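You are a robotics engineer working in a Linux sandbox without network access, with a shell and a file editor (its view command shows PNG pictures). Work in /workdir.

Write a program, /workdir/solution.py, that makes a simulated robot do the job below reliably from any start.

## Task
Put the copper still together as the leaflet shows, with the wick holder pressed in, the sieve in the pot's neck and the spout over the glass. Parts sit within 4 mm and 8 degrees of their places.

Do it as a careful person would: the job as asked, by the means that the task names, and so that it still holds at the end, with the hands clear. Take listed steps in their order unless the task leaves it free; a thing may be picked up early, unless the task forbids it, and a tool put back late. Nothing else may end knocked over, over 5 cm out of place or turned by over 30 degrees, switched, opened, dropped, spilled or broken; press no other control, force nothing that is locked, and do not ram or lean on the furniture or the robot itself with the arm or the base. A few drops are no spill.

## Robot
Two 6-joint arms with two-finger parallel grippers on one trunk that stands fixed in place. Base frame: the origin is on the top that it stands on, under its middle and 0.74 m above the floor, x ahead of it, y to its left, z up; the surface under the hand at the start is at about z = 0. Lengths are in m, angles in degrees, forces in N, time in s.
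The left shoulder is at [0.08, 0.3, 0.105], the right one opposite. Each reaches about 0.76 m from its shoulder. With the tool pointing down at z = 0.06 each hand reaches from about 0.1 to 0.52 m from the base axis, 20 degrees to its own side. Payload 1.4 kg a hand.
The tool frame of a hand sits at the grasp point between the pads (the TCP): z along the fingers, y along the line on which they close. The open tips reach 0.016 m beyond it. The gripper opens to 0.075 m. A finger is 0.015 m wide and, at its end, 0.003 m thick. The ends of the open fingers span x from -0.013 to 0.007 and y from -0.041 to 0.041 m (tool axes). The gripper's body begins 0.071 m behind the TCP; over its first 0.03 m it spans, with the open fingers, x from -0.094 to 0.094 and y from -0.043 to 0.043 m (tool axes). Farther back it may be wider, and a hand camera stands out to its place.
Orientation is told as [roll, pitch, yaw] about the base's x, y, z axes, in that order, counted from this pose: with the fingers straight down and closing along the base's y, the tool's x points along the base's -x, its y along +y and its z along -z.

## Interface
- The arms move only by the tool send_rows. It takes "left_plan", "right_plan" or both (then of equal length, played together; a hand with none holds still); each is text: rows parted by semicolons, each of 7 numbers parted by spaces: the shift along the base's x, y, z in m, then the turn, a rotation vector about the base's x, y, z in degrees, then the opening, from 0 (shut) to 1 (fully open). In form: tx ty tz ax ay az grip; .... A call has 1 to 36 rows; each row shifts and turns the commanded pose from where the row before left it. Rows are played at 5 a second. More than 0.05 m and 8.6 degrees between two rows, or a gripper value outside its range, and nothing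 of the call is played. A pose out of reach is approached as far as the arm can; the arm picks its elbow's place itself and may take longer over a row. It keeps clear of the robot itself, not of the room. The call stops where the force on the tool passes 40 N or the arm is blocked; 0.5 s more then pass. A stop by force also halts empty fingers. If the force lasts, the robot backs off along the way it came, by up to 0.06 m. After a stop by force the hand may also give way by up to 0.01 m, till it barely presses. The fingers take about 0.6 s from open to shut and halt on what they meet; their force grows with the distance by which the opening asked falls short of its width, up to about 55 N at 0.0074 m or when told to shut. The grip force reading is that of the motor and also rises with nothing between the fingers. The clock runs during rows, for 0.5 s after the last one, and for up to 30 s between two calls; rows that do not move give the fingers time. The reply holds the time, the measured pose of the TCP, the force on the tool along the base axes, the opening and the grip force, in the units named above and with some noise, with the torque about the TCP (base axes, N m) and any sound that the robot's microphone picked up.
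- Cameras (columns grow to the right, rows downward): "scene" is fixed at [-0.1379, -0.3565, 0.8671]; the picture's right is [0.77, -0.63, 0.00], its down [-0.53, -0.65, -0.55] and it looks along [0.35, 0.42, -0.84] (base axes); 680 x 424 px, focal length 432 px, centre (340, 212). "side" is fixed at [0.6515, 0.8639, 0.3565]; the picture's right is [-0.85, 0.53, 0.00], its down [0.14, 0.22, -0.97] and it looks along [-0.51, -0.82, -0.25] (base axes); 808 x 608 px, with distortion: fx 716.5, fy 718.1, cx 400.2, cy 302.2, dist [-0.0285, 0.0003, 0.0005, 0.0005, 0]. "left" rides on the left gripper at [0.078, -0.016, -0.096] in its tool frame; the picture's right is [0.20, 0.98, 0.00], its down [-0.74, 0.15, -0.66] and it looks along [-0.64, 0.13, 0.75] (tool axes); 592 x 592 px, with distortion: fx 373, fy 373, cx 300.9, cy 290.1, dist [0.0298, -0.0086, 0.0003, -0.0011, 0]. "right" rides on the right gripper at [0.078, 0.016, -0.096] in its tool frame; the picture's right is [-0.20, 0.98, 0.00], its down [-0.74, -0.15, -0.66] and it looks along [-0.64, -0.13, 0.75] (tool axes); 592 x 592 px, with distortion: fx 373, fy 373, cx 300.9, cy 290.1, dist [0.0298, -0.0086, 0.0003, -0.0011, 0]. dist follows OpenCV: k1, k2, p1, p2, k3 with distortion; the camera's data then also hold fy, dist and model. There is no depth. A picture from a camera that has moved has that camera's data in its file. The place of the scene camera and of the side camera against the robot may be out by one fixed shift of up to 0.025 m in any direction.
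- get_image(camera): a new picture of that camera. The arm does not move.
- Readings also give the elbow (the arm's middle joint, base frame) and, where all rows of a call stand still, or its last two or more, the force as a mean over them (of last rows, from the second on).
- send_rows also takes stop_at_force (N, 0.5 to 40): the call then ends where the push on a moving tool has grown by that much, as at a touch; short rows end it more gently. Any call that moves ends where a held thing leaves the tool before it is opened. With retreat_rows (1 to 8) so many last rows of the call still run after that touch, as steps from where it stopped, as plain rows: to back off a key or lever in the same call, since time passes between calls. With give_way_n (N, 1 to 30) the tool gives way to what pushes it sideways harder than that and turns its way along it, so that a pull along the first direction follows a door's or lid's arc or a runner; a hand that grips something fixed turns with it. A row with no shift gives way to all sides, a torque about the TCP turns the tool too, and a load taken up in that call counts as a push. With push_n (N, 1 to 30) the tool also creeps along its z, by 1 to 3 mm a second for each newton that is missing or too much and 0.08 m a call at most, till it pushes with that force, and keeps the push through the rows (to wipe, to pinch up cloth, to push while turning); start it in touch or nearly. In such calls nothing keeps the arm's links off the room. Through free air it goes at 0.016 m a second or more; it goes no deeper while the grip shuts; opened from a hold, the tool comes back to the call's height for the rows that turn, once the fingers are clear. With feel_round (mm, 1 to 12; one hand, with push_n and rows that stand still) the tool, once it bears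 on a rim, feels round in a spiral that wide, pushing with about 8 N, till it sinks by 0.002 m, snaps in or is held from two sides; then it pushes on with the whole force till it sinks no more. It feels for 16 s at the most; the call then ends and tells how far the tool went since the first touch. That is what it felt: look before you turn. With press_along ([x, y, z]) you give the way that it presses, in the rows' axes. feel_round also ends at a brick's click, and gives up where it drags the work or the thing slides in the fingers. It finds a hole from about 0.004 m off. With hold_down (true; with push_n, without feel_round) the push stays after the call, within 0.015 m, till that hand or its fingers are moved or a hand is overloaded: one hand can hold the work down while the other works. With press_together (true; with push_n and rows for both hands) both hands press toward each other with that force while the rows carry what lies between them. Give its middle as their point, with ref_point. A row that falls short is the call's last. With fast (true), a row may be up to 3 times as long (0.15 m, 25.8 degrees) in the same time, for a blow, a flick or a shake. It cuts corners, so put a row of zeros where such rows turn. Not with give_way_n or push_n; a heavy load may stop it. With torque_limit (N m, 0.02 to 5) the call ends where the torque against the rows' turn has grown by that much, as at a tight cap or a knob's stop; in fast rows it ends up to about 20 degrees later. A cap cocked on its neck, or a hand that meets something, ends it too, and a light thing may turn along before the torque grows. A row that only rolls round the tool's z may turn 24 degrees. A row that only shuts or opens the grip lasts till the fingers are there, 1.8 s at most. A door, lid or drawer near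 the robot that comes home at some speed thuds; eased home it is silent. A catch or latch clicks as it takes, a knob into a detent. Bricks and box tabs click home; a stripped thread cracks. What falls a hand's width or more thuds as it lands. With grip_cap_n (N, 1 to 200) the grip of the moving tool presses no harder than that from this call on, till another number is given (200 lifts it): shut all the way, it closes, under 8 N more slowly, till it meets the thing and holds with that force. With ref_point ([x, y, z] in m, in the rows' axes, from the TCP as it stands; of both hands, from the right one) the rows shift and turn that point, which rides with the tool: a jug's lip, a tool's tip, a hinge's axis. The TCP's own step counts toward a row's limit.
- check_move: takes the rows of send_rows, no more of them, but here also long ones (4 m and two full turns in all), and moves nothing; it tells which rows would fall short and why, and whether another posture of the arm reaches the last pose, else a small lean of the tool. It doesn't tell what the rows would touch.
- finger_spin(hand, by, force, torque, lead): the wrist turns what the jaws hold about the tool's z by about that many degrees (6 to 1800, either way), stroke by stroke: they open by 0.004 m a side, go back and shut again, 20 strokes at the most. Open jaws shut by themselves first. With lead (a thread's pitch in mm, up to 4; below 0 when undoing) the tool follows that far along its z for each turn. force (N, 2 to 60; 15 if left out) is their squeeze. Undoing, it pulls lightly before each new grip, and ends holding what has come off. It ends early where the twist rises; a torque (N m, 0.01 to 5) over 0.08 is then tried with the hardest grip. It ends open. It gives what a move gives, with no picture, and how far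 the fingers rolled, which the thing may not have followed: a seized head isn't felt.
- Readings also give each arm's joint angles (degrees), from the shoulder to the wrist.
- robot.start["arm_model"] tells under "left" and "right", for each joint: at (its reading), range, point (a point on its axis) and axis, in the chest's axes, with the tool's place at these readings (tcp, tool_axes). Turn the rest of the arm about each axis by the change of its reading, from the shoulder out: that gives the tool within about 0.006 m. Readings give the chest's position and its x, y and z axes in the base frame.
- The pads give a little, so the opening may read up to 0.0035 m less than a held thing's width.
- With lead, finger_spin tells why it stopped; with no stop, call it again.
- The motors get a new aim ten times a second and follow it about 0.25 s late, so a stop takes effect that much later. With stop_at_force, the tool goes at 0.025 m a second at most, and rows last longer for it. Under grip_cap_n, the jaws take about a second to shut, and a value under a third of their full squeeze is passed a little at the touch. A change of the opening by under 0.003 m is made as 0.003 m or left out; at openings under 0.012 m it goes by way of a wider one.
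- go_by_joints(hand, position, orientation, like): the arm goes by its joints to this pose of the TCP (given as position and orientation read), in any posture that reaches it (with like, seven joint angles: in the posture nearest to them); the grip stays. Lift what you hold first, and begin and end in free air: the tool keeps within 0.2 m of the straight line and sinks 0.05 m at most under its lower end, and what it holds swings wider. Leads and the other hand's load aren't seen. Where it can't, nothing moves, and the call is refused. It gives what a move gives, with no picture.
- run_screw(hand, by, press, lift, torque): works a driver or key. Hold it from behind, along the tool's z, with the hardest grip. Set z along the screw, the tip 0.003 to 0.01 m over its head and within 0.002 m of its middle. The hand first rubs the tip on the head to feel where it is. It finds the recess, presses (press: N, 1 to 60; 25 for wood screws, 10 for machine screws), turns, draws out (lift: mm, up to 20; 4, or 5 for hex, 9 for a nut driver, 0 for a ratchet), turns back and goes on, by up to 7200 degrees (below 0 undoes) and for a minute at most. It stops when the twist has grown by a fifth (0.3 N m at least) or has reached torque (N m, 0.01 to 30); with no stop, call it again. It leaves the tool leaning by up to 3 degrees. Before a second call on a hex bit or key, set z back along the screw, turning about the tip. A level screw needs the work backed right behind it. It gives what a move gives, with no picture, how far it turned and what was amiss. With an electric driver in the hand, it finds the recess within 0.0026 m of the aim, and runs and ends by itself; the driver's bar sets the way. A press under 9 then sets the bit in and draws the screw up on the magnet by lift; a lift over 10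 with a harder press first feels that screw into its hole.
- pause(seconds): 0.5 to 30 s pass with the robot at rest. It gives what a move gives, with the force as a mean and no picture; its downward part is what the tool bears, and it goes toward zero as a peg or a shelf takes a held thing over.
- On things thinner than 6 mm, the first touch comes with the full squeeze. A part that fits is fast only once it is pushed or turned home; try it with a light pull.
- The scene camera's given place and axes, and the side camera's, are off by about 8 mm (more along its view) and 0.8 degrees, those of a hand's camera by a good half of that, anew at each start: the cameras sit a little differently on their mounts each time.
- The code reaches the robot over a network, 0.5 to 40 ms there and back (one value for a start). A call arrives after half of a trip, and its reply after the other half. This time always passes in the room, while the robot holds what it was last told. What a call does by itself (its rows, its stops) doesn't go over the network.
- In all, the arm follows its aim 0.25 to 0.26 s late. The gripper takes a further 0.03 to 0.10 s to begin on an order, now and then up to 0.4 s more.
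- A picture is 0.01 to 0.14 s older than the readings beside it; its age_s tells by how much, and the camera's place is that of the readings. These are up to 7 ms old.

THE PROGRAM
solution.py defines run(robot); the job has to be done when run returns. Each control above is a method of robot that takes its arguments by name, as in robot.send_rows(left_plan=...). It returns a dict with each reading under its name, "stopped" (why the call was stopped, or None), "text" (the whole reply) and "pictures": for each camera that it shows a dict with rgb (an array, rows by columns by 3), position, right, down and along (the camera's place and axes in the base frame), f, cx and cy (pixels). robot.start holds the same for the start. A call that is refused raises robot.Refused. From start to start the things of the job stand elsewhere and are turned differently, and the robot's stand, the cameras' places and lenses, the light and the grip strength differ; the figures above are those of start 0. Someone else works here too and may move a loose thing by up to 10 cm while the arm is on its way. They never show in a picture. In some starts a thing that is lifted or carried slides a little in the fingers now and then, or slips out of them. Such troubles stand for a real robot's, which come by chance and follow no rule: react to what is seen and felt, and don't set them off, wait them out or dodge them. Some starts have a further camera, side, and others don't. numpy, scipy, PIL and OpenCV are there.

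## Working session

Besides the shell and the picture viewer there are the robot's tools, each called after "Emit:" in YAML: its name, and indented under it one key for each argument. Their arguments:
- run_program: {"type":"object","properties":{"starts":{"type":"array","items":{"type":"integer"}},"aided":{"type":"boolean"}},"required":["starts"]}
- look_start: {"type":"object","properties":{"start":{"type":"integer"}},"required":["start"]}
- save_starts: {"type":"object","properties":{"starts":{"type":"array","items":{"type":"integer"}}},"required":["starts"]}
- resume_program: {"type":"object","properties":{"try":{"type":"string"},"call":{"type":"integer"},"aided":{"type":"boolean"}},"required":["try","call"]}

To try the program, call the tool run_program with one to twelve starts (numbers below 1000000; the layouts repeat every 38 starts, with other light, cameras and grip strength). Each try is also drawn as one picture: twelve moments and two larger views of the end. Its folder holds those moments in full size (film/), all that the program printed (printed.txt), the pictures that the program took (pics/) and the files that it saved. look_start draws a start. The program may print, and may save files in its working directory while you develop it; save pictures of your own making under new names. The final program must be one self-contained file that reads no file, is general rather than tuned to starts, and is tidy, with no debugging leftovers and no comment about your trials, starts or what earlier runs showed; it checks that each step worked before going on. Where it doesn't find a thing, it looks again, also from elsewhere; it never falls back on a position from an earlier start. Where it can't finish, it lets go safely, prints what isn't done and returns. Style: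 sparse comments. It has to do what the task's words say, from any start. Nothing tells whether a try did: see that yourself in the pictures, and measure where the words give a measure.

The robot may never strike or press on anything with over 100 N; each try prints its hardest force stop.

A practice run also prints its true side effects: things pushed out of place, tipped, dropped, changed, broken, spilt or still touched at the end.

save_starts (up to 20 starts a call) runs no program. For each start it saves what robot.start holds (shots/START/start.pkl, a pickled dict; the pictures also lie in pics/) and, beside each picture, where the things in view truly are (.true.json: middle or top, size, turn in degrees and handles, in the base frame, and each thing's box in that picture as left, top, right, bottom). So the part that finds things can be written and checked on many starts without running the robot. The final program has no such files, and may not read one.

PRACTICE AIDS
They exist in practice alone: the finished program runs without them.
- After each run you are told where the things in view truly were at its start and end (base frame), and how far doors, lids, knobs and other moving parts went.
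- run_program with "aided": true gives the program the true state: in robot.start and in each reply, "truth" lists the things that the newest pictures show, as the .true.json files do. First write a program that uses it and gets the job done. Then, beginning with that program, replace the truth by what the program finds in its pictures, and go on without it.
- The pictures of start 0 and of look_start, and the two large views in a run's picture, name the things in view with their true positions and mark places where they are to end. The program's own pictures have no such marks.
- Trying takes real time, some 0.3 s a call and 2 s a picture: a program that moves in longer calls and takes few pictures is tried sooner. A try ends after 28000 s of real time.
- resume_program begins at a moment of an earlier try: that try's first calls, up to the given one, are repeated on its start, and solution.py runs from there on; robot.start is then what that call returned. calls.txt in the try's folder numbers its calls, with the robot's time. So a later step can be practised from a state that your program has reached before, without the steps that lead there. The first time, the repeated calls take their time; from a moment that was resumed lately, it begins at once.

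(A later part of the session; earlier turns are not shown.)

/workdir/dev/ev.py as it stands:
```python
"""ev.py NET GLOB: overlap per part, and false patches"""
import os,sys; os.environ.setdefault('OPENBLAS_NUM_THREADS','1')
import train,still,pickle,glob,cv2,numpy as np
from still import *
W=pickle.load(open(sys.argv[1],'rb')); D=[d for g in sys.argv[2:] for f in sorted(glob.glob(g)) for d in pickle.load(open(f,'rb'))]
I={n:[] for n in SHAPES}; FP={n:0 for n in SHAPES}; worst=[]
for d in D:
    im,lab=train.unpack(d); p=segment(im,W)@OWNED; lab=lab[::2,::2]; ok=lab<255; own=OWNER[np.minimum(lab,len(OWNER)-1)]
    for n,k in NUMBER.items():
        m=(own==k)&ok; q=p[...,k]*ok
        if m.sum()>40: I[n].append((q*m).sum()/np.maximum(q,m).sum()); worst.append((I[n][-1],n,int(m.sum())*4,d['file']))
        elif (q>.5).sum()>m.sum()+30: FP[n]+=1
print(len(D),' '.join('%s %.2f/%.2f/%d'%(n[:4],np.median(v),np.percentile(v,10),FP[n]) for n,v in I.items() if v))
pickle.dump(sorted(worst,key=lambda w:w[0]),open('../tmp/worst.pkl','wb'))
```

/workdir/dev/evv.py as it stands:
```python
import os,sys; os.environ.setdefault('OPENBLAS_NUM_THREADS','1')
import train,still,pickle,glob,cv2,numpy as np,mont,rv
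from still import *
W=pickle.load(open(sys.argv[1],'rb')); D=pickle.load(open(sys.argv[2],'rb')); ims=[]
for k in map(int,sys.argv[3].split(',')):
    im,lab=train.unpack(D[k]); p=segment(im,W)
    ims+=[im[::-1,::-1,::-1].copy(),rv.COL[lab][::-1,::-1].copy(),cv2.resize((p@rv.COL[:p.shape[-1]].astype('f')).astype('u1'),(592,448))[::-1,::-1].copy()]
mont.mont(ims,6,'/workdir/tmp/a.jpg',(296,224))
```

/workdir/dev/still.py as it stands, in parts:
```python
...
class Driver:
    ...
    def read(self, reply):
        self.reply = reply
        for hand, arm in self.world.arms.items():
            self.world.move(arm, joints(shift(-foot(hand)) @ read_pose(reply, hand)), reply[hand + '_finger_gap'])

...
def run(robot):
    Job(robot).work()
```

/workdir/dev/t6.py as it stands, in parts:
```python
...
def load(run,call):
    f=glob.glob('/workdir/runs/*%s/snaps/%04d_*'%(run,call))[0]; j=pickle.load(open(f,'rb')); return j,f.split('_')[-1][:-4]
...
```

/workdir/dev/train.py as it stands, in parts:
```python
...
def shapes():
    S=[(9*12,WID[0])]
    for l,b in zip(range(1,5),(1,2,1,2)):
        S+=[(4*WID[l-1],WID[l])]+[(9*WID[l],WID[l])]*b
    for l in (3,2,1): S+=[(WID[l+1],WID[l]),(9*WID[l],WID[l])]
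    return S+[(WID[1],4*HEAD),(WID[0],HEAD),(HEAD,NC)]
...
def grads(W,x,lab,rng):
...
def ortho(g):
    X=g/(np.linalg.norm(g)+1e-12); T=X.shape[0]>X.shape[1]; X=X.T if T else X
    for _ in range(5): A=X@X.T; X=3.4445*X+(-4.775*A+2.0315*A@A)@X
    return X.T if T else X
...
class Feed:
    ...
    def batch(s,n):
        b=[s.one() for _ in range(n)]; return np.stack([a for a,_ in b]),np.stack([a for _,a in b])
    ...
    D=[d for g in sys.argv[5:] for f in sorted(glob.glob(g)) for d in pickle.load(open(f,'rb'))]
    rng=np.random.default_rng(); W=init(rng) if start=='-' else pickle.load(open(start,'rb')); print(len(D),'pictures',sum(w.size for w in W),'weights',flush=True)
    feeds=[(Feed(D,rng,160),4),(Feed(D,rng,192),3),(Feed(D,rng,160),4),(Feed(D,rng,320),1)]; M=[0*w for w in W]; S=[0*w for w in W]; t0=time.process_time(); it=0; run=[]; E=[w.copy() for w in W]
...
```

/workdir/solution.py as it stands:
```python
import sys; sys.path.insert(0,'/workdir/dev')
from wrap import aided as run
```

```bash
cd /workdir/dev; for n in a b; do (python3 ev.py ../data/w4$n.pkl ../data/val/s5[01].pkl;  python3 ev.py ../data/w4$n.pkl ../data/val/j023_start142.pkl ) > ../tmp/e$n.log & done; wait; cat ../tmp/e[ab].log; python3 evv.py ../data/w4a.pkl ../data/val/j023_start142.pkl 10,22,30,40,57,80,100,121
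```

```text
80 boar 0.90/0.69/15 leaf 0.90/0.68/12 burn 0.80/0.13/6 wick 0.54/0.21/6 triv 0.71/0.17/30 pot 0.72/0.28/6 siev 0.83/0.41/11 colu 0.81/0.56/2 dome 0.82/0.15/4 glas 0.77/0.29/8 pail 0.82/0.20/9 coil 0.64/0.32/2 pipe 0.64/0.28/16 ther 0.36/0.07/7
124 boar 0.89/0.69/12 leaf 0.91/0.78/8 burn 0.76/0.18/7 wick 0.65/0.16/16 triv 0.51/0.11/19 pot 0.67/0.17/9 siev 0.84/0.65/5 colu 0.82/0.16/1 dome 0.80/0.11/15 glas 0.85/0.39/3 pail 0.86/0.20/12 coil 0.58/0.41/1 pipe 0.75/0.50/12 ther 0.48/0.20/13
80 boar 0.91/0.70/15 leaf 0.89/0.67/12 burn 0.81/0.17/10 wick 0.52/0.22/4 triv 0.73/0.23/23 pot 0.72/0.34/6 siev 0.87/0.43/10 colu 0.85/0.68/4 dome 0.82/0.21/5 glas 0.77/0.48/7 pail 0.86/0.27/12 coil 0.64/0.35/4 pipe 0.64/0.29/18 ther 0.34/0.09/7
124 boar 0.88/0.70/9 leaf 0.91/0.76/8 burn 0.73/0.18/12 wick 0.65/0.21/10 triv 0.48/0.16/23 pot 0.71/0.14/10 siev 0.83/0.65/6 colu 0.82/0.25/2 dome 0.77/0.13/5 glas 0.84/0.15/4 pail 0.88/0.17/9 coil 0.54/0.43/2 pipe 0.76/0.54/15 ther 0.46/0.21/20
```

View /workdir/tmp/a.jpg

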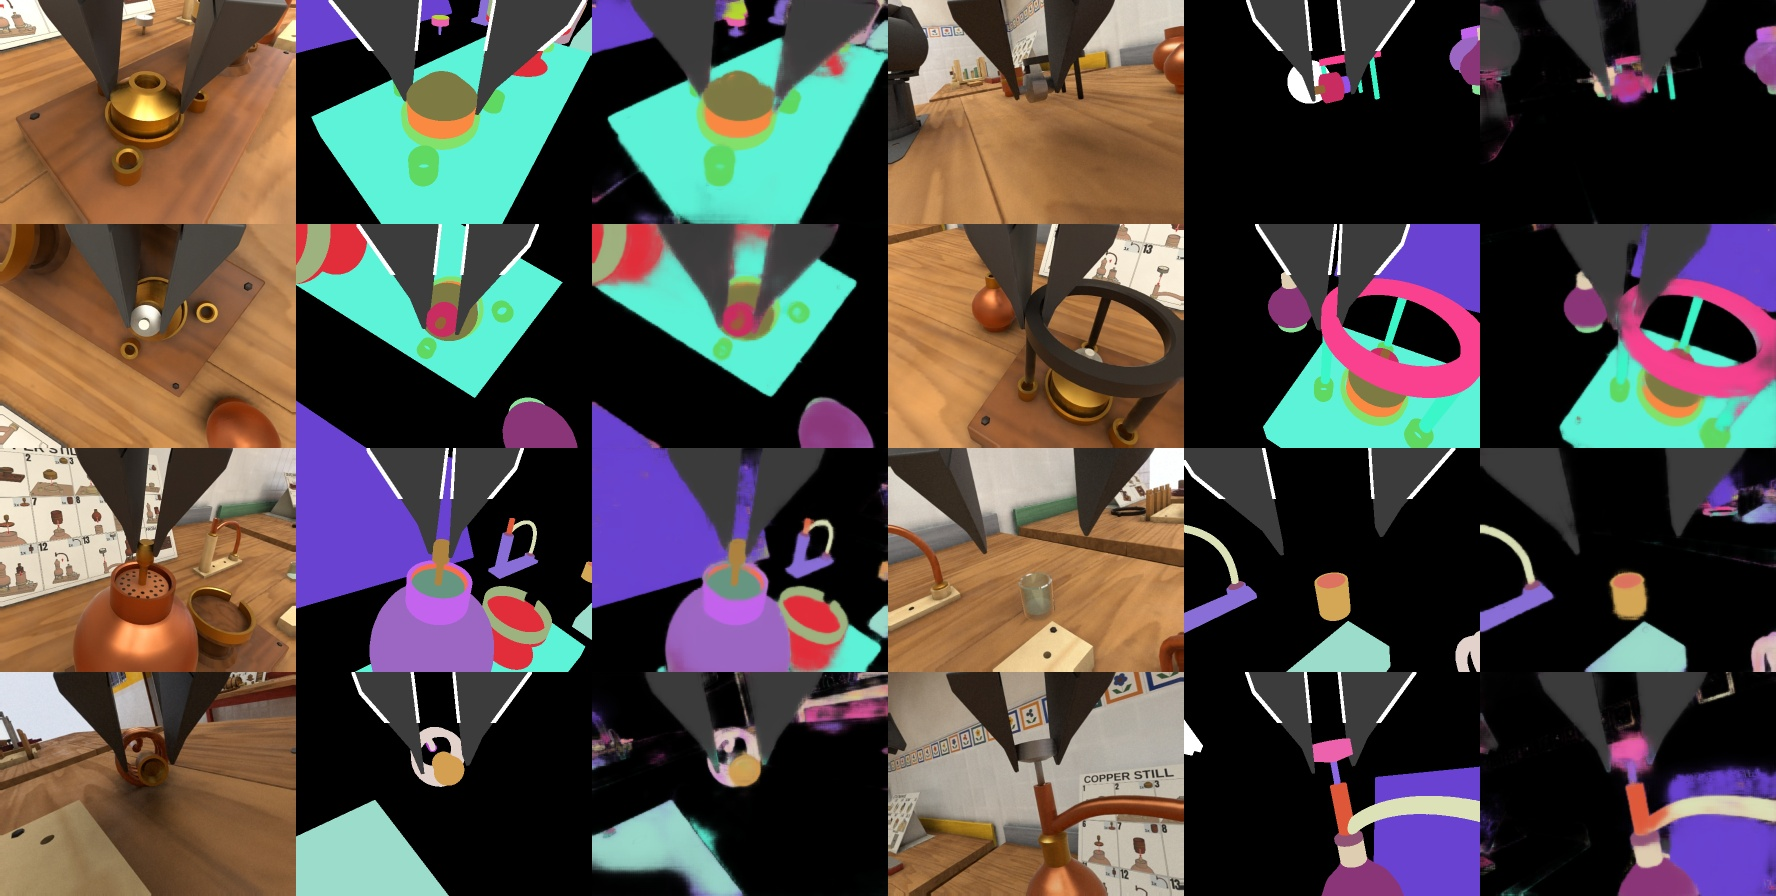

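```bash
cd /workdir/dev; cat > hog.py <<'E'
"""hog.py WORKER [START]: trains the shared weights; ../tmp/lr.txt holds 'lr first last' (linear decay between those steps)"""
from train import *
k=int(sys.argv[1]); os.nice(19); SH='/workdir/tmp/shared.f32'; sizes=[(a+1,b) for a,b in shapes()]; ends=np.cumsum([a*b for a,b in sizes])
if len(sys.argv)>2: np.concatenate([w.ravel() for w in pickle.load(open(sys.argv[2],'rb'))]+[[0]]).astype(F).tofile(SH)
mem=np.asarray(np.memmap(SH,F,'r+')); W=[mem[e-a*b:e].reshape(a,b) for (a,b),e in zip(sizes,ends)]
rng=np.random.default_rng(); have={}; M=[0*w for w in W]; S=[0*w for w in W]; E=[w.copy() for w in W]; it=0; run=[]
while True:
    if it%500==0:
        files=sorted(glob.glob('/workdir/data/s[0-9]*.pkl')+glob.glob('/workdir/data/j0*.pkl'))
        if set(files)!=set(have):
            have={f:have.get(f) or pickle.load(open(f,'rb')) for f in files}; D=[d for f in files for d in have[f]]
            feeds=[(Feed(D,rng,160),4),(Feed(D,rng,192),3),(Feed(D,rng,160),4),(Feed(D,rng,320),1)]; print(len(D),'pictures',flush=True)
    if it%50==0: lr,first,last=map(float,open('/workdir/tmp/lr.txt').read().split())
    if mem[-1]>=last: break
    it+=1; mem[-1]+=1; G=None; C=[w.copy() for w in W]
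    for feed,count in feeds:
        loss,g=grads(C,*feed.batch(count),rng); run.append(loss); G=g if G is None else [a+b for a,b in zip(G,g)]
    gn=np.sqrt(sum((g*g).sum() for g in G)); ref=gn if it==1 else .98*ref+.02*min(gn,2*ref); G=[g*F(min(1,1.5*ref/gn)) for g in G]
    a=F(lr*min(1,it/60)*min(1,(last-mem[-1])/(last-first)+.01))
    for i,(w,g,m,s) in enumerate(zip(W,G,M,S)):
        m*=.93; m+=.07*g; s*=.99; s+=.01*g*g; ad=m/(np.sqrt(s/(1-.99**it))+1e-12)
        if i<len(W)-1: w[:-1]-=a*(ortho(.93*m[:-1]+.07*g[:-1])*F(max(1,w.shape[1]/w.shape[0])**.5)+.012*w[:-1]); w[-1]-=.3*a*ad[-1]
        else: w-=.4*a*ad
        E[i]+=.005*(w-E[i])
    if it%500==0 and k==0: pickle.dump(E,open('/workdir/data/ema.tmp','wb')); os.replace('/workdir/data/ema.tmp','/workdir/data/ema.pkl')
    if it%2000==0: print(int(mem[-1]),'%.4f'%np.mean(run),flush=True); run=[]
if k==0: pickle.dump(E,open('/workdir/data/ema.pkl','wb'))
E
echo "0.0025 1e7 2e7" > ../tmp/lr.txt; cp ../data/w4a.pkl ../data/w.pkl; (nohup python3 hog.py 0 ../data/w4a.pkl > ../tmp/h0.log 2>&1 &); sleep 3; (nohup python3 hog.py 1 > ../tmp/h1.log 2>&1 &); python3 replay.py 020_start76 020_start77 020_start78 020_start79 020_start83 020_start88 019_start41 2>&1 | cut -c1-330; cat ../tmp/h?.log
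```

```text
020_start76 38s missing [] off glas 6/0 pail 17/0 pipe 5/0 ther 3/0 wick 4/-0 leaf [ 0. -2.] pipe pipe[-0.4 -2.9 -0.5]/0.2(0.0)
020_start77 44s missing [] off  leaf [-3. -3.] pipe pipe[-3.4 -3.3 -0.5]/0.2(0.0)
020_start78 1s missing ['board', 'leaflet', 'burner', 'wick', 'trivet', 'pot', 'sieve', 'column', 'dome', 'glass', 'thermometer'] off  leaf False pipe pipe[ 0.   1.7 -0.4]/0.5(0.0)
020_start79 38s missing [] off pail 5/0 wick 1/-19 leaf [0. 0.] pipe pipe[ 1.4 -0.7 -0.4]/0.3(0.0)
020_start83 4s missing ['wick', 'column', 'thermometer'] off siev 3/0 glas 5/0 pail 18/0 coil 3/0 pipe 4/0 leaf [-7. 40.] pipe pipe[-7.8 -0.  -0.4]/0.3(0.0)
020_start88 65s missing ['wick', 'coil', 'pipe', 'thermometer'] off burn 9/0 triv 4/0 siev 20/0 colu 4/0 glas 11/0 pail 7/0 leaf [ -5. -20.] pipe 
019_start41 7s missing ['board', 'leaflet', 'wick', 'thermometer'] off burn 4/0 triv 3/0 pot 3/0 siev 4/0 colu 3/0 glas 4/0 pail 3/0 pipe 6/0 leaf False pipe pipe[  0.5 -11.3   0.5]/0.4(0.0)
2713 pictures
2713 pictures
```

```bash
cd /workdir && ls && wc -l src/*.py dev/*.py && tail -3 tmp/h0.log tmp/h1.log && ps aux | grep -c hog.py && cat solution.py && free -m
```

```text
build.py
data
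dev
pics
runs
shots
solution.py
src
start0
tmp
   148 src/a_kin.py
   218 src/b_geom.py
    94 src/c_models.py
   376 src/d_world.py
   126 src/e_motion.py
    61 src/f_net.py
   461 src/g_sight.py
   321 src/h_plan.py
   387 src/i_job.py
   123 dev/ba.py
    48 dev/collect.py
    45 dev/data.py
    22 dev/errfit.py
    14 dev/ev.py
     8 dev/evv.py
    99 dev/ex.py
    17 dev/exp1.py
    34 dev/exp2.py
   215 dev/geom.py
    27 dev/hog.py
    39 dev/jlabel.py
    99 dev/kin.py
    91 dev/label.py
    14 dev/mont.py
    84 dev/pmodel.py
    14 dev/q1.py
    21 dev/q2.py
    12 dev/q3.py
     8 dev/q4.py
    45 dev/refine.py
    30 dev/replay.py
    27 dev/rv.py
    66 dev/sfm.py
  2184 dev/still.py
    16 dev/t2.py
    21 dev/t3.py
    25 dev/t4.py
    13 dev/t5.py
    26 dev/t6.py
     8 dev/t7.py
    11 dev/t8.py
    25 dev/tplan.py
   152 dev/train.py
    31 dev/truth.py
   142 dev/wrap.py
  6048 totaltail: option used in invalid context -- 3
```

```bash
cd /workdir && cat src/i_job.py
```

```text
from h_plan import *


# ---------------------------------------------------------------- the job

PARKS = DEG * np.array([[turn, -20, 75, 65, 0, 0] for turn in (-70, -35, 0, 35, 70)])
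LET_GO = np.r_[[1.5 * MM] * 2, 3 * MM, [2.5 * DEG] * 3]
FEET = {'trivet': LEGS, 'pail': [(0, 0, 0), (25, 0, 0)], 'pipe': [(0, 0, 81), (130, 0, 0)]}
PROBES = MM * np.array([(0, 0, 0), (0, 0, 0), (0, 0, 0), (1.3, 0, 0), (-0.7, 1.1, 0), (-0.7, -1.1, 0), (0, 0, 0)])
CELLS = np.mgrid[-0.14:0.67:0.04, -0.82:0.83:0.04, 0.02:0.03].reshape(3, -1).T


def feet(name):
    return np.array(FEET.get(name, [(0, 0, 0)])) * MM


def apart(A, B):
    """How much two poses differ, as a length: a degree counts as half a millimetre."""
    return norm(offset(A, B) / [1, 1, 1, 35, 35, 35])


class Job(Driver):
    def __init__(self, robot):
        super().__init__(robot, World())
        self.done, self.shunned, self.unloaded = [], {name: [] for name in PARTS}, {}
        self.strikes, self.unfound, self.pressed, self.stow = Counter(), set(), False, False

    def play(self, arm, postures, gap=None, **options):
        stopped, name = super().play(arm, postures, gap, **options), arm.load
        if name and (arm.gap < 2 * MM or 'left the tool' in str(stopped)):
            self.drop(arm)
            raise Trouble(f'the {name} has slipped out of the hand')
        return stopped

    # ------------------------------------------------------------ looking

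    def look(self, arm):
        """Takes a picture in, and forgets the things that are not where they were."""
        world = self.world
        shot = self.robot.get_image(camera=arm.hand)['pictures'][arm.hand]
        sure = [name for name in FIXTURES if world.proof.get(name, 0) > 0.75]
        sight = Sight(world, arm, shot)
        matches = sight.absorb([name for name in SHAPES if name not in self.done + sure])
        for name, match in matches.items():
            if match.score > 0.5 or name in sure or world.holder(name):
                self.strikes[name] = 0
            elif match.score < 0.15 and match.area > (800 if name in self.done else 150):
                self.strikes[name] += sight.extent(name, world.where(name))[2] > 0.6
                if self.strikes[name] > (2 if name in self.done else 0):
                    self.forget(name)
        return matches

    def forget(self, name):
        self.world.forget(name)
        self.strikes[name] = 0
        if name in self.done:
            del self.done[self.done.index(name):]

    def view(self, points, weights, spans):
        """Looks at the points with the free arm that can do it best. Returns that arm, or None."""
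        world = self.world
        options = [(*choose_view(world, arm, points, weights, spans, self.rng), arm)
                   for arm in world.arms.values() if not arm.load]
        worth, q, arm = max(options, key=lambda option: option[0])
        try:
            if worth > 0:
                self.go(arm, q, FULL)
                self.look(arm)
                return arm
        except Trouble as trouble:
            print(trouble)
        return None

    def inspect(self, name, span=0.2):
        points = apply(self.world.where(name), SHAPES[name].balls[::7, :3])
        ones = np.ones(len(points))
        for stretch in (1, 1.3, 1.8):
            if self.view(points, ones, ones * stretch * max(span, 1.8 * SHAPES[name].radius)):
                return

    def find(self, needed, doubted):
        """Looks over the table, and closely at whatever hints at a thing, till all are known and the doubted ones clearly."""
        world, spans, unseen = self.world, np.array([[0.36], [0.2]]) + 0 * CELLS[:, 0], np.ones((2, len(CELLS)))

        def around(point, width):
            return np.exp(-(norm((CELLS - point)[:, :2]) / width) ** 2)

        for count in range(90):
            missing = [name for name in SHAPES if name not in world.poses]
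            if count == 50:
                self.unfound.update(missing)
            missing = [name for name in missing if name in needed or name not in self.unfound]
            hints = sum(around(world.centre(name), 0.03) for name in doubted if world.proof.get(name, 1) < 0.55) * unseen[1]
            if not missing and (hints.max() < 0.1 or count > 50):
                return
            hints += sum(around(world.clues[name], 0.03) for name in missing if name in world.clues) * unseen[1]
            likely = sum(0.03 + around(world.last_seen[name], 0.15) if name in world.last_seen else 1 for name in missing)
            weights = unseen * [[1], [0.04]] * likely * world.on_table(CELLS) + [[0], [25]] * hints
            weights *= world.gaps(CELLS, 0, PARTS, table=False) > -5 * MM
            some = weights > 1e-4 * weights.max()
            arm = self.view(CELLS[some.nonzero()[1]], weights[some], spans[some]) if some.any() else None
            if arm:
                camera = arm.tool() @ arm.lens()
                shown = quality(camera, CELLS, spans) * unhidden(world, arm, camera[:3, 3], CELLS + 0.02 * UP)
                unseen *= 1 - 0.85 * shown
            unseen *= np.where(weights == weights.max(), 0.8, 1)
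        raise Lost(f'cannot find the {" and the ".join(missing)}')

    def watch(self, arm, doubt=0.25 * IN_HAND):
        """Looks at how the load lies in the hand. Returns whether that could be told."""
        for scale in (1, 8):
            self.world.loosen(arm.load, np.minimum(scale * doubt, 4 * IN_HAND))
            score = self.look(arm).get(arm.load, Match(0, 0, 0)).score
            if score > 0.65:
                break
        return score > 0.4

    # ------------------------------------------------------------ single moves

    def make_way(self, arm, postures):
        """Parks the other arm clear of these postures."""
        other = self.world.other(arm)
        points, radii = arm.balls(postures, FULL)
        spots, sizes = other.balls(PARKS, FULL)
        worth = np.minimum([separation(points, radii, spot, sizes).min() for spot in spots], 0.12)
        worth += 3 * self.world.clearance(other, PARKS, FULL, alone=True) - 0.03 * travel(PARKS, other.q)
        if travel(PARKS[worth.argmax()], other.q) > 0.02:
            self.go(other, PARKS[worth.argmax()])

    def withdraw(self, arm, gap):
        self.grip(arm, gap)
        self.reach(arm, arm.tool() @ shift(-BACK * UP), 0.25)

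    def pick(self, name, move):
        """Takes the part up, unless it turns out to lie elsewhere."""
        world, arm, planned = self.world, move.arm, self.world.where(name)
        grip = inv(planned) @ move.take

        def target(back):
            if name not in world.poses:
                raise Trouble(f'the {name} has gone')
            T = world.where(name)
            T = turned_like(name, T, planned) @ grip
            if apart(move.take, T) > 7 * MM:
                raise Trouble(f'the {name} lies elsewhere')
            return T @ shift(-back * UP)

        q = arm.solve(move.take @ shift(-np.array([0.12, 0.095, 0.07, BACK])[:, None] * UP))
        self.make_way(arm, q)
        for outlook in q[:3][(room(q[:3]) > 2 * DEG) & (world.clearance(arm, q[:3], FULL) > 0.015)][:1]:
            self.go(arm, outlook, FULL)
            self.look(arm)
        self.go(arm, arm.solve(target(BACK)), move.gap)
        self.look(arm)
        if world.clearance(arm, arm.solve(np.array([target(0), target(BACK / 2)])), move.gap, [name], tips=2.5).min() < -4 * MM:
            raise Trouble(f'something is in the way of the {name}')
        self.settle(arm, target(BACK - 5 * MM), np.zeros((1, 3)), 1.5 * MM)
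        self.shunned[name].append(inv(unrolled(name, planned)) @ move.take)
        try:
            self.reach(arm, target(6 * MM), 0.2)
            self.look(arm)
            self.settle(arm, target(0), [move.depth * UP], 0.9 * MM)
            self.grip(arm, 0, grip_cap_n=30 if name == 'glass' else 200)
            if arm.gap < 2 * MM or abs(arm.gap + MM - move.width) > (8 if name == 'wick' else 5) * MM:
                world.put(name, world.where(name), 3 * LET_GO)
                raise Trouble(f'the fingers missed the {name}')
        except Trouble:
            self.withdraw(arm, move.gap)
            raise
        taken = arm.tool()
        world.put(name, inv(taken) @ world.where(name), IN_HAND, 1)
        arm.load, self.unloaded[arm.hand] = name, self.friction[arm.hand].terms[:, 0].copy()
        self.friction[arm.hand].reload()
        if name in self.done:
            self.done.remove(name)
        self.reach(arm, shift(LIFT * UP) @ taken, 0.15)
        if not self.watch(arm):
            self.reach(arm, taken, 0.1, free=False)
            self.release(arm, move.gap)
            raise Trouble(f'the {name} is not held well')
        self.shunned[name].pop()

    def unload(self, arm):
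        world, name = self.world, arm.load
        T, arm.load, self.stow = world.where(name), None, False
        world.put(name, T, LET_GO, 0.6)
        world.last_seen[name] = world.centre(name)
        self.friction[arm.hand].reload(self.unloaded[arm.hand])
        return name

    def release(self, arm, gap):
        self.unload(arm)
        self.withdraw(arm, gap)
        self.look(arm)

    def drop(self, arm):
        """The load is gone: into its seat if it was just above it, or else who knows where."""
        world, name = self.world, self.unload(arm)
        if SEATS[name][0] in (*self.done, 'board') and norm((world.where(name) - seat(world, name))[:2, 3]) < 0.015:
            world.put(name, turned_like(name, seat(world, name), world.where(name)), 3 * LET_GO, 0.6)
            self.reach(arm, arm.tool() @ shift(-BACK * UP), 0.25)
            self.inspect(name)
        else:
            self.forget(name)

    def lay(self, name, move):
        """Puts the part down on the table."""
        world, arm = self.world, move.arm

        def target(height):
            return shift((height - lowest(name, move.leave @ world.poses[name])) * UP) @ move.leave

        self.make_way(arm, arm.solve(target(LIFT)[None]))
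        self.go(arm, arm.solve(target(LIFT)))
        planned = world.poses[name]
        self.watch(arm)
        if apart(planned, world.poses[name]) > 8 * MM:
            raise Trouble(f'the {name} has slid in the fingers')
        self.reach(arm, target(4 * MM), 0.2)
        self.reach(arm, target(-MM), 0.06, free=False)
        self.release(arm, move.gap)

    def insert(self, name, move):
        """Lets the part down into its seat."""
        world, arm, depth = self.world, move.arm, SEATS[name][2] * MM

        def target(height, aside=np.zeros(3)):
            if SEATS[name][0] not in world.poses:
                raise Trouble(f'the {SEATS[name][0]} has gone')
            T = turned_like(name, seat(world, name), move.leave @ world.poses[name])
            return shift(height * UP + aside) @ T @ inv(world.poses[name])

        def hover(height, aside=np.zeros(3)):
            self.settle(arm, target(height, aside), apply(world.poses[name], feet(name)), 0.65 * MM)

        def height():
            return (apply(world.where(name), feet(name)) - apply(seat(world, name), feet(name)))[:, 2].max()

        def watch(doubt=0.25 * IN_HAND):
            self.stow = not self.watch(arm, doubt)
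            if self.stow:
                raise Trouble(f'cannot tell how the {name} lies in the hand')
            if apart(move.leave, target(0)) > 12 * MM:
                raise Trouble(f'the {name} has slid in the fingers')

        self.make_way(arm, arm.solve(target(headroom(name))[None]))
        self.go(arm, arm.solve(target(headroom(name) + 0.015)))
        clear = arm.tool()
        watch()
        try:
            if headroom(name) > depth:
                hover(headroom(name) + 4 * MM)
                watch()
            for aside in PROBES:
                self.reach(arm, target(depth + 4 * MM), 0.15)
                watch()
                hover(depth + 1.5 * MM, aside)
                self.reach(arm, target(max(depth - 7 * MM, -2 * MM), aside), 0.04, free=False)
                world.loosen(arm.hand, ARM_DOUBT[18:])
                watch(0.5 * IN_HAND)
                if height() < max(depth - 4 * MM, 1.5 * MM):
                    break
            else:
                self.stow = True
                raise Trouble(f'the {name} does not go in')
        except Trouble:
            if arm.load:
                self.reach(arm, shift((clear - arm.tool())[2, 3] * UP) @ arm.tool(), 0.15, free=False)
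            raise
        for lower in (2 * MM, 6 * MM):
            if height() > MM:
                self.reach(arm, shift(-(height() + lower) * UP) @ arm.tool(), 0.08, free=False)
        self.release(arm, move.gap)

    def press(self, name):
        """Pushes the part home with a fingertip on either side of its middle."""
        world = self.world
        arm, frame = plan_press(world, name)

        def target(height):
            if not self.seated(name, PROUD, 2):
                raise Trouble(f'the {name} is not in its seat')
            return shift(apply(world.where(name), [0, 0, COLLAR]) + height * UP) @ frame

        self.make_way(arm, arm.solve(target(BACK)[None]))
        self.go(arm, arm.solve(target(BACK)), STRADDLE)
        self.look(arm)
        self.reach(arm, target(0.012), 0.2)
        self.look(arm)
        self.settle(arm, target(2 * MM), [0.015 * UP], 0.8 * MM)
        above, idle, force, push = arm.tool(), np.array(self.reply[arm.hand + '_contact_force']), np.zeros(3), PUSH
        for _ in range(12):
            step = np.clip((force - push * UP) / 1500, -0.012, 0.012) - 0.001 * UP
            self.play(arm, arm.solve(shift(np.linspace(0, step, 4)[[1, 2, 3, 3]]) @ arm.tool(self.aimed(arm))))
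            force = np.array(self.reply[arm.hand + '_contact_force']) - idle
            if 'snap' in self.reply['text']:
                push = min(push, max(force[2] + 8, 20))
            if force[2] > push - 2:
                self.pressed = True
                break
        self.reach(arm, above, 0.1, free=False)
        self.reach(arm, shift(BACK * UP) @ above, 0.2)
        world.loosen(name, LET_GO)
        self.look(arm)
        self.pressed = self.pressed and self.seated(name)

    # ------------------------------------------------------------ the steps in their order

    def seated(self, name, proud=0.0, slack=1.0):
        world = self.world
        if not {name, SEATS[name][0], *(['coil'] if name == 'pipe' else [])} <= set(world.poses) or world.holder(name):
            return False
        T = turned_like(name, seat(world, name), world.where(name))
        miss = apply(world.where(name), feet(name)) - apply(T, feet(name))
        miss[:, 2] -= np.clip(miss[:, 2], 0, proud)
        return norm(miss).max() < 3 * MM * slack and norm(offset(T, world.where(name))[3:]) < 6 * DEG * slack + 10 * proud

    def advance(self, name):
        """Takes one step for the sake of this part."""
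        world, proud = self.world, PROUD if name == 'wick' and not self.pressed else 0
        self.find([name, *FIXTURES], [name] if name not in world.poses or not self.seated(name, proud, 6) else [])
        if not set(earlier(name)) <= set(self.done):
            return
        for span in (0.18, 0.24):
            if self.seated(name, proud, 6) and not self.seated(name, proud):
                world.loosen(name, LET_GO)
                self.inspect(name, span)
        if self.seated(name, proud) and proud:
            self.press(name)
        elif self.seated(name, slack=1.3):
            T = turned_like(name, seat(world, name), world.where(name))
            world.assume(name, T, [MM, MM, 0.5 * MM, 0.03, 0.03, 1] if name == 'coil' else [MM, MM, 0.3 * MM, 0.005, 0.005, 1])
            self.done.append(name)
        elif name in world.poses and set(earlier(name)) <= set(self.done):
            self.shift(next_move(world, name, self.shunned, self.stow))

    def shift(self, move):
        if not move.arm.load:
            self.pick(move.name, move)
        elif move.lay_by:
            self.lay(move.name, move)
        else:
            self.insert(move.name, move)

    def review(self):
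        """Looks the finished still over; a part that is out of its seat has to be done again."""
        for name in ('dome', 'pail', 'trivet'):
            if name in self.done:
                self.inspect(name, 0.3)
        self.done = list(takewhile(lambda name: self.seated(name, slack=2), self.done))

    def assemble(self):
        if not self.world.poses:
            for arm in self.world.arms.values():
                self.glide(arm, [DEG * np.array([0, 15, 70, 70, 0, 0]), REST])
            self.find(FIXTURES, list(SHAPES))
        effort = Counter()
        while todo := [name for name in PARTS if name not in self.done]:
            effort[todo[0]] += 1
            if effort[todo[0]] > 45:
                raise Lost(f'gave up on the {todo[0]}')
            try:
                self.advance(todo[0])
                if len(self.done) == len(PARTS):
                    self.review()
            except Trouble as trouble:
                print(trouble)
                effort[todo[0]] += 2

    def work(self):
        try:
            self.assemble()
        except (Trouble, Lost) as trouble:
            print(trouble)
        for arm in list(self.world.arms.values()) * 3:
            try:
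                if arm.load:
                    self.shift(next_move(self.world, arm.load, self.shunned, True))
                self.make_way(self.world.other(arm), self.world.other(arm).q[None])
            except Trouble as trouble:
                print(trouble)
        todo = [name for name in PARTS if name not in self.done]
        print(f'not in place: {", ".join(todo)}' if todo else 'the still is put together')


def run(robot):
    Job(robot).work()
```

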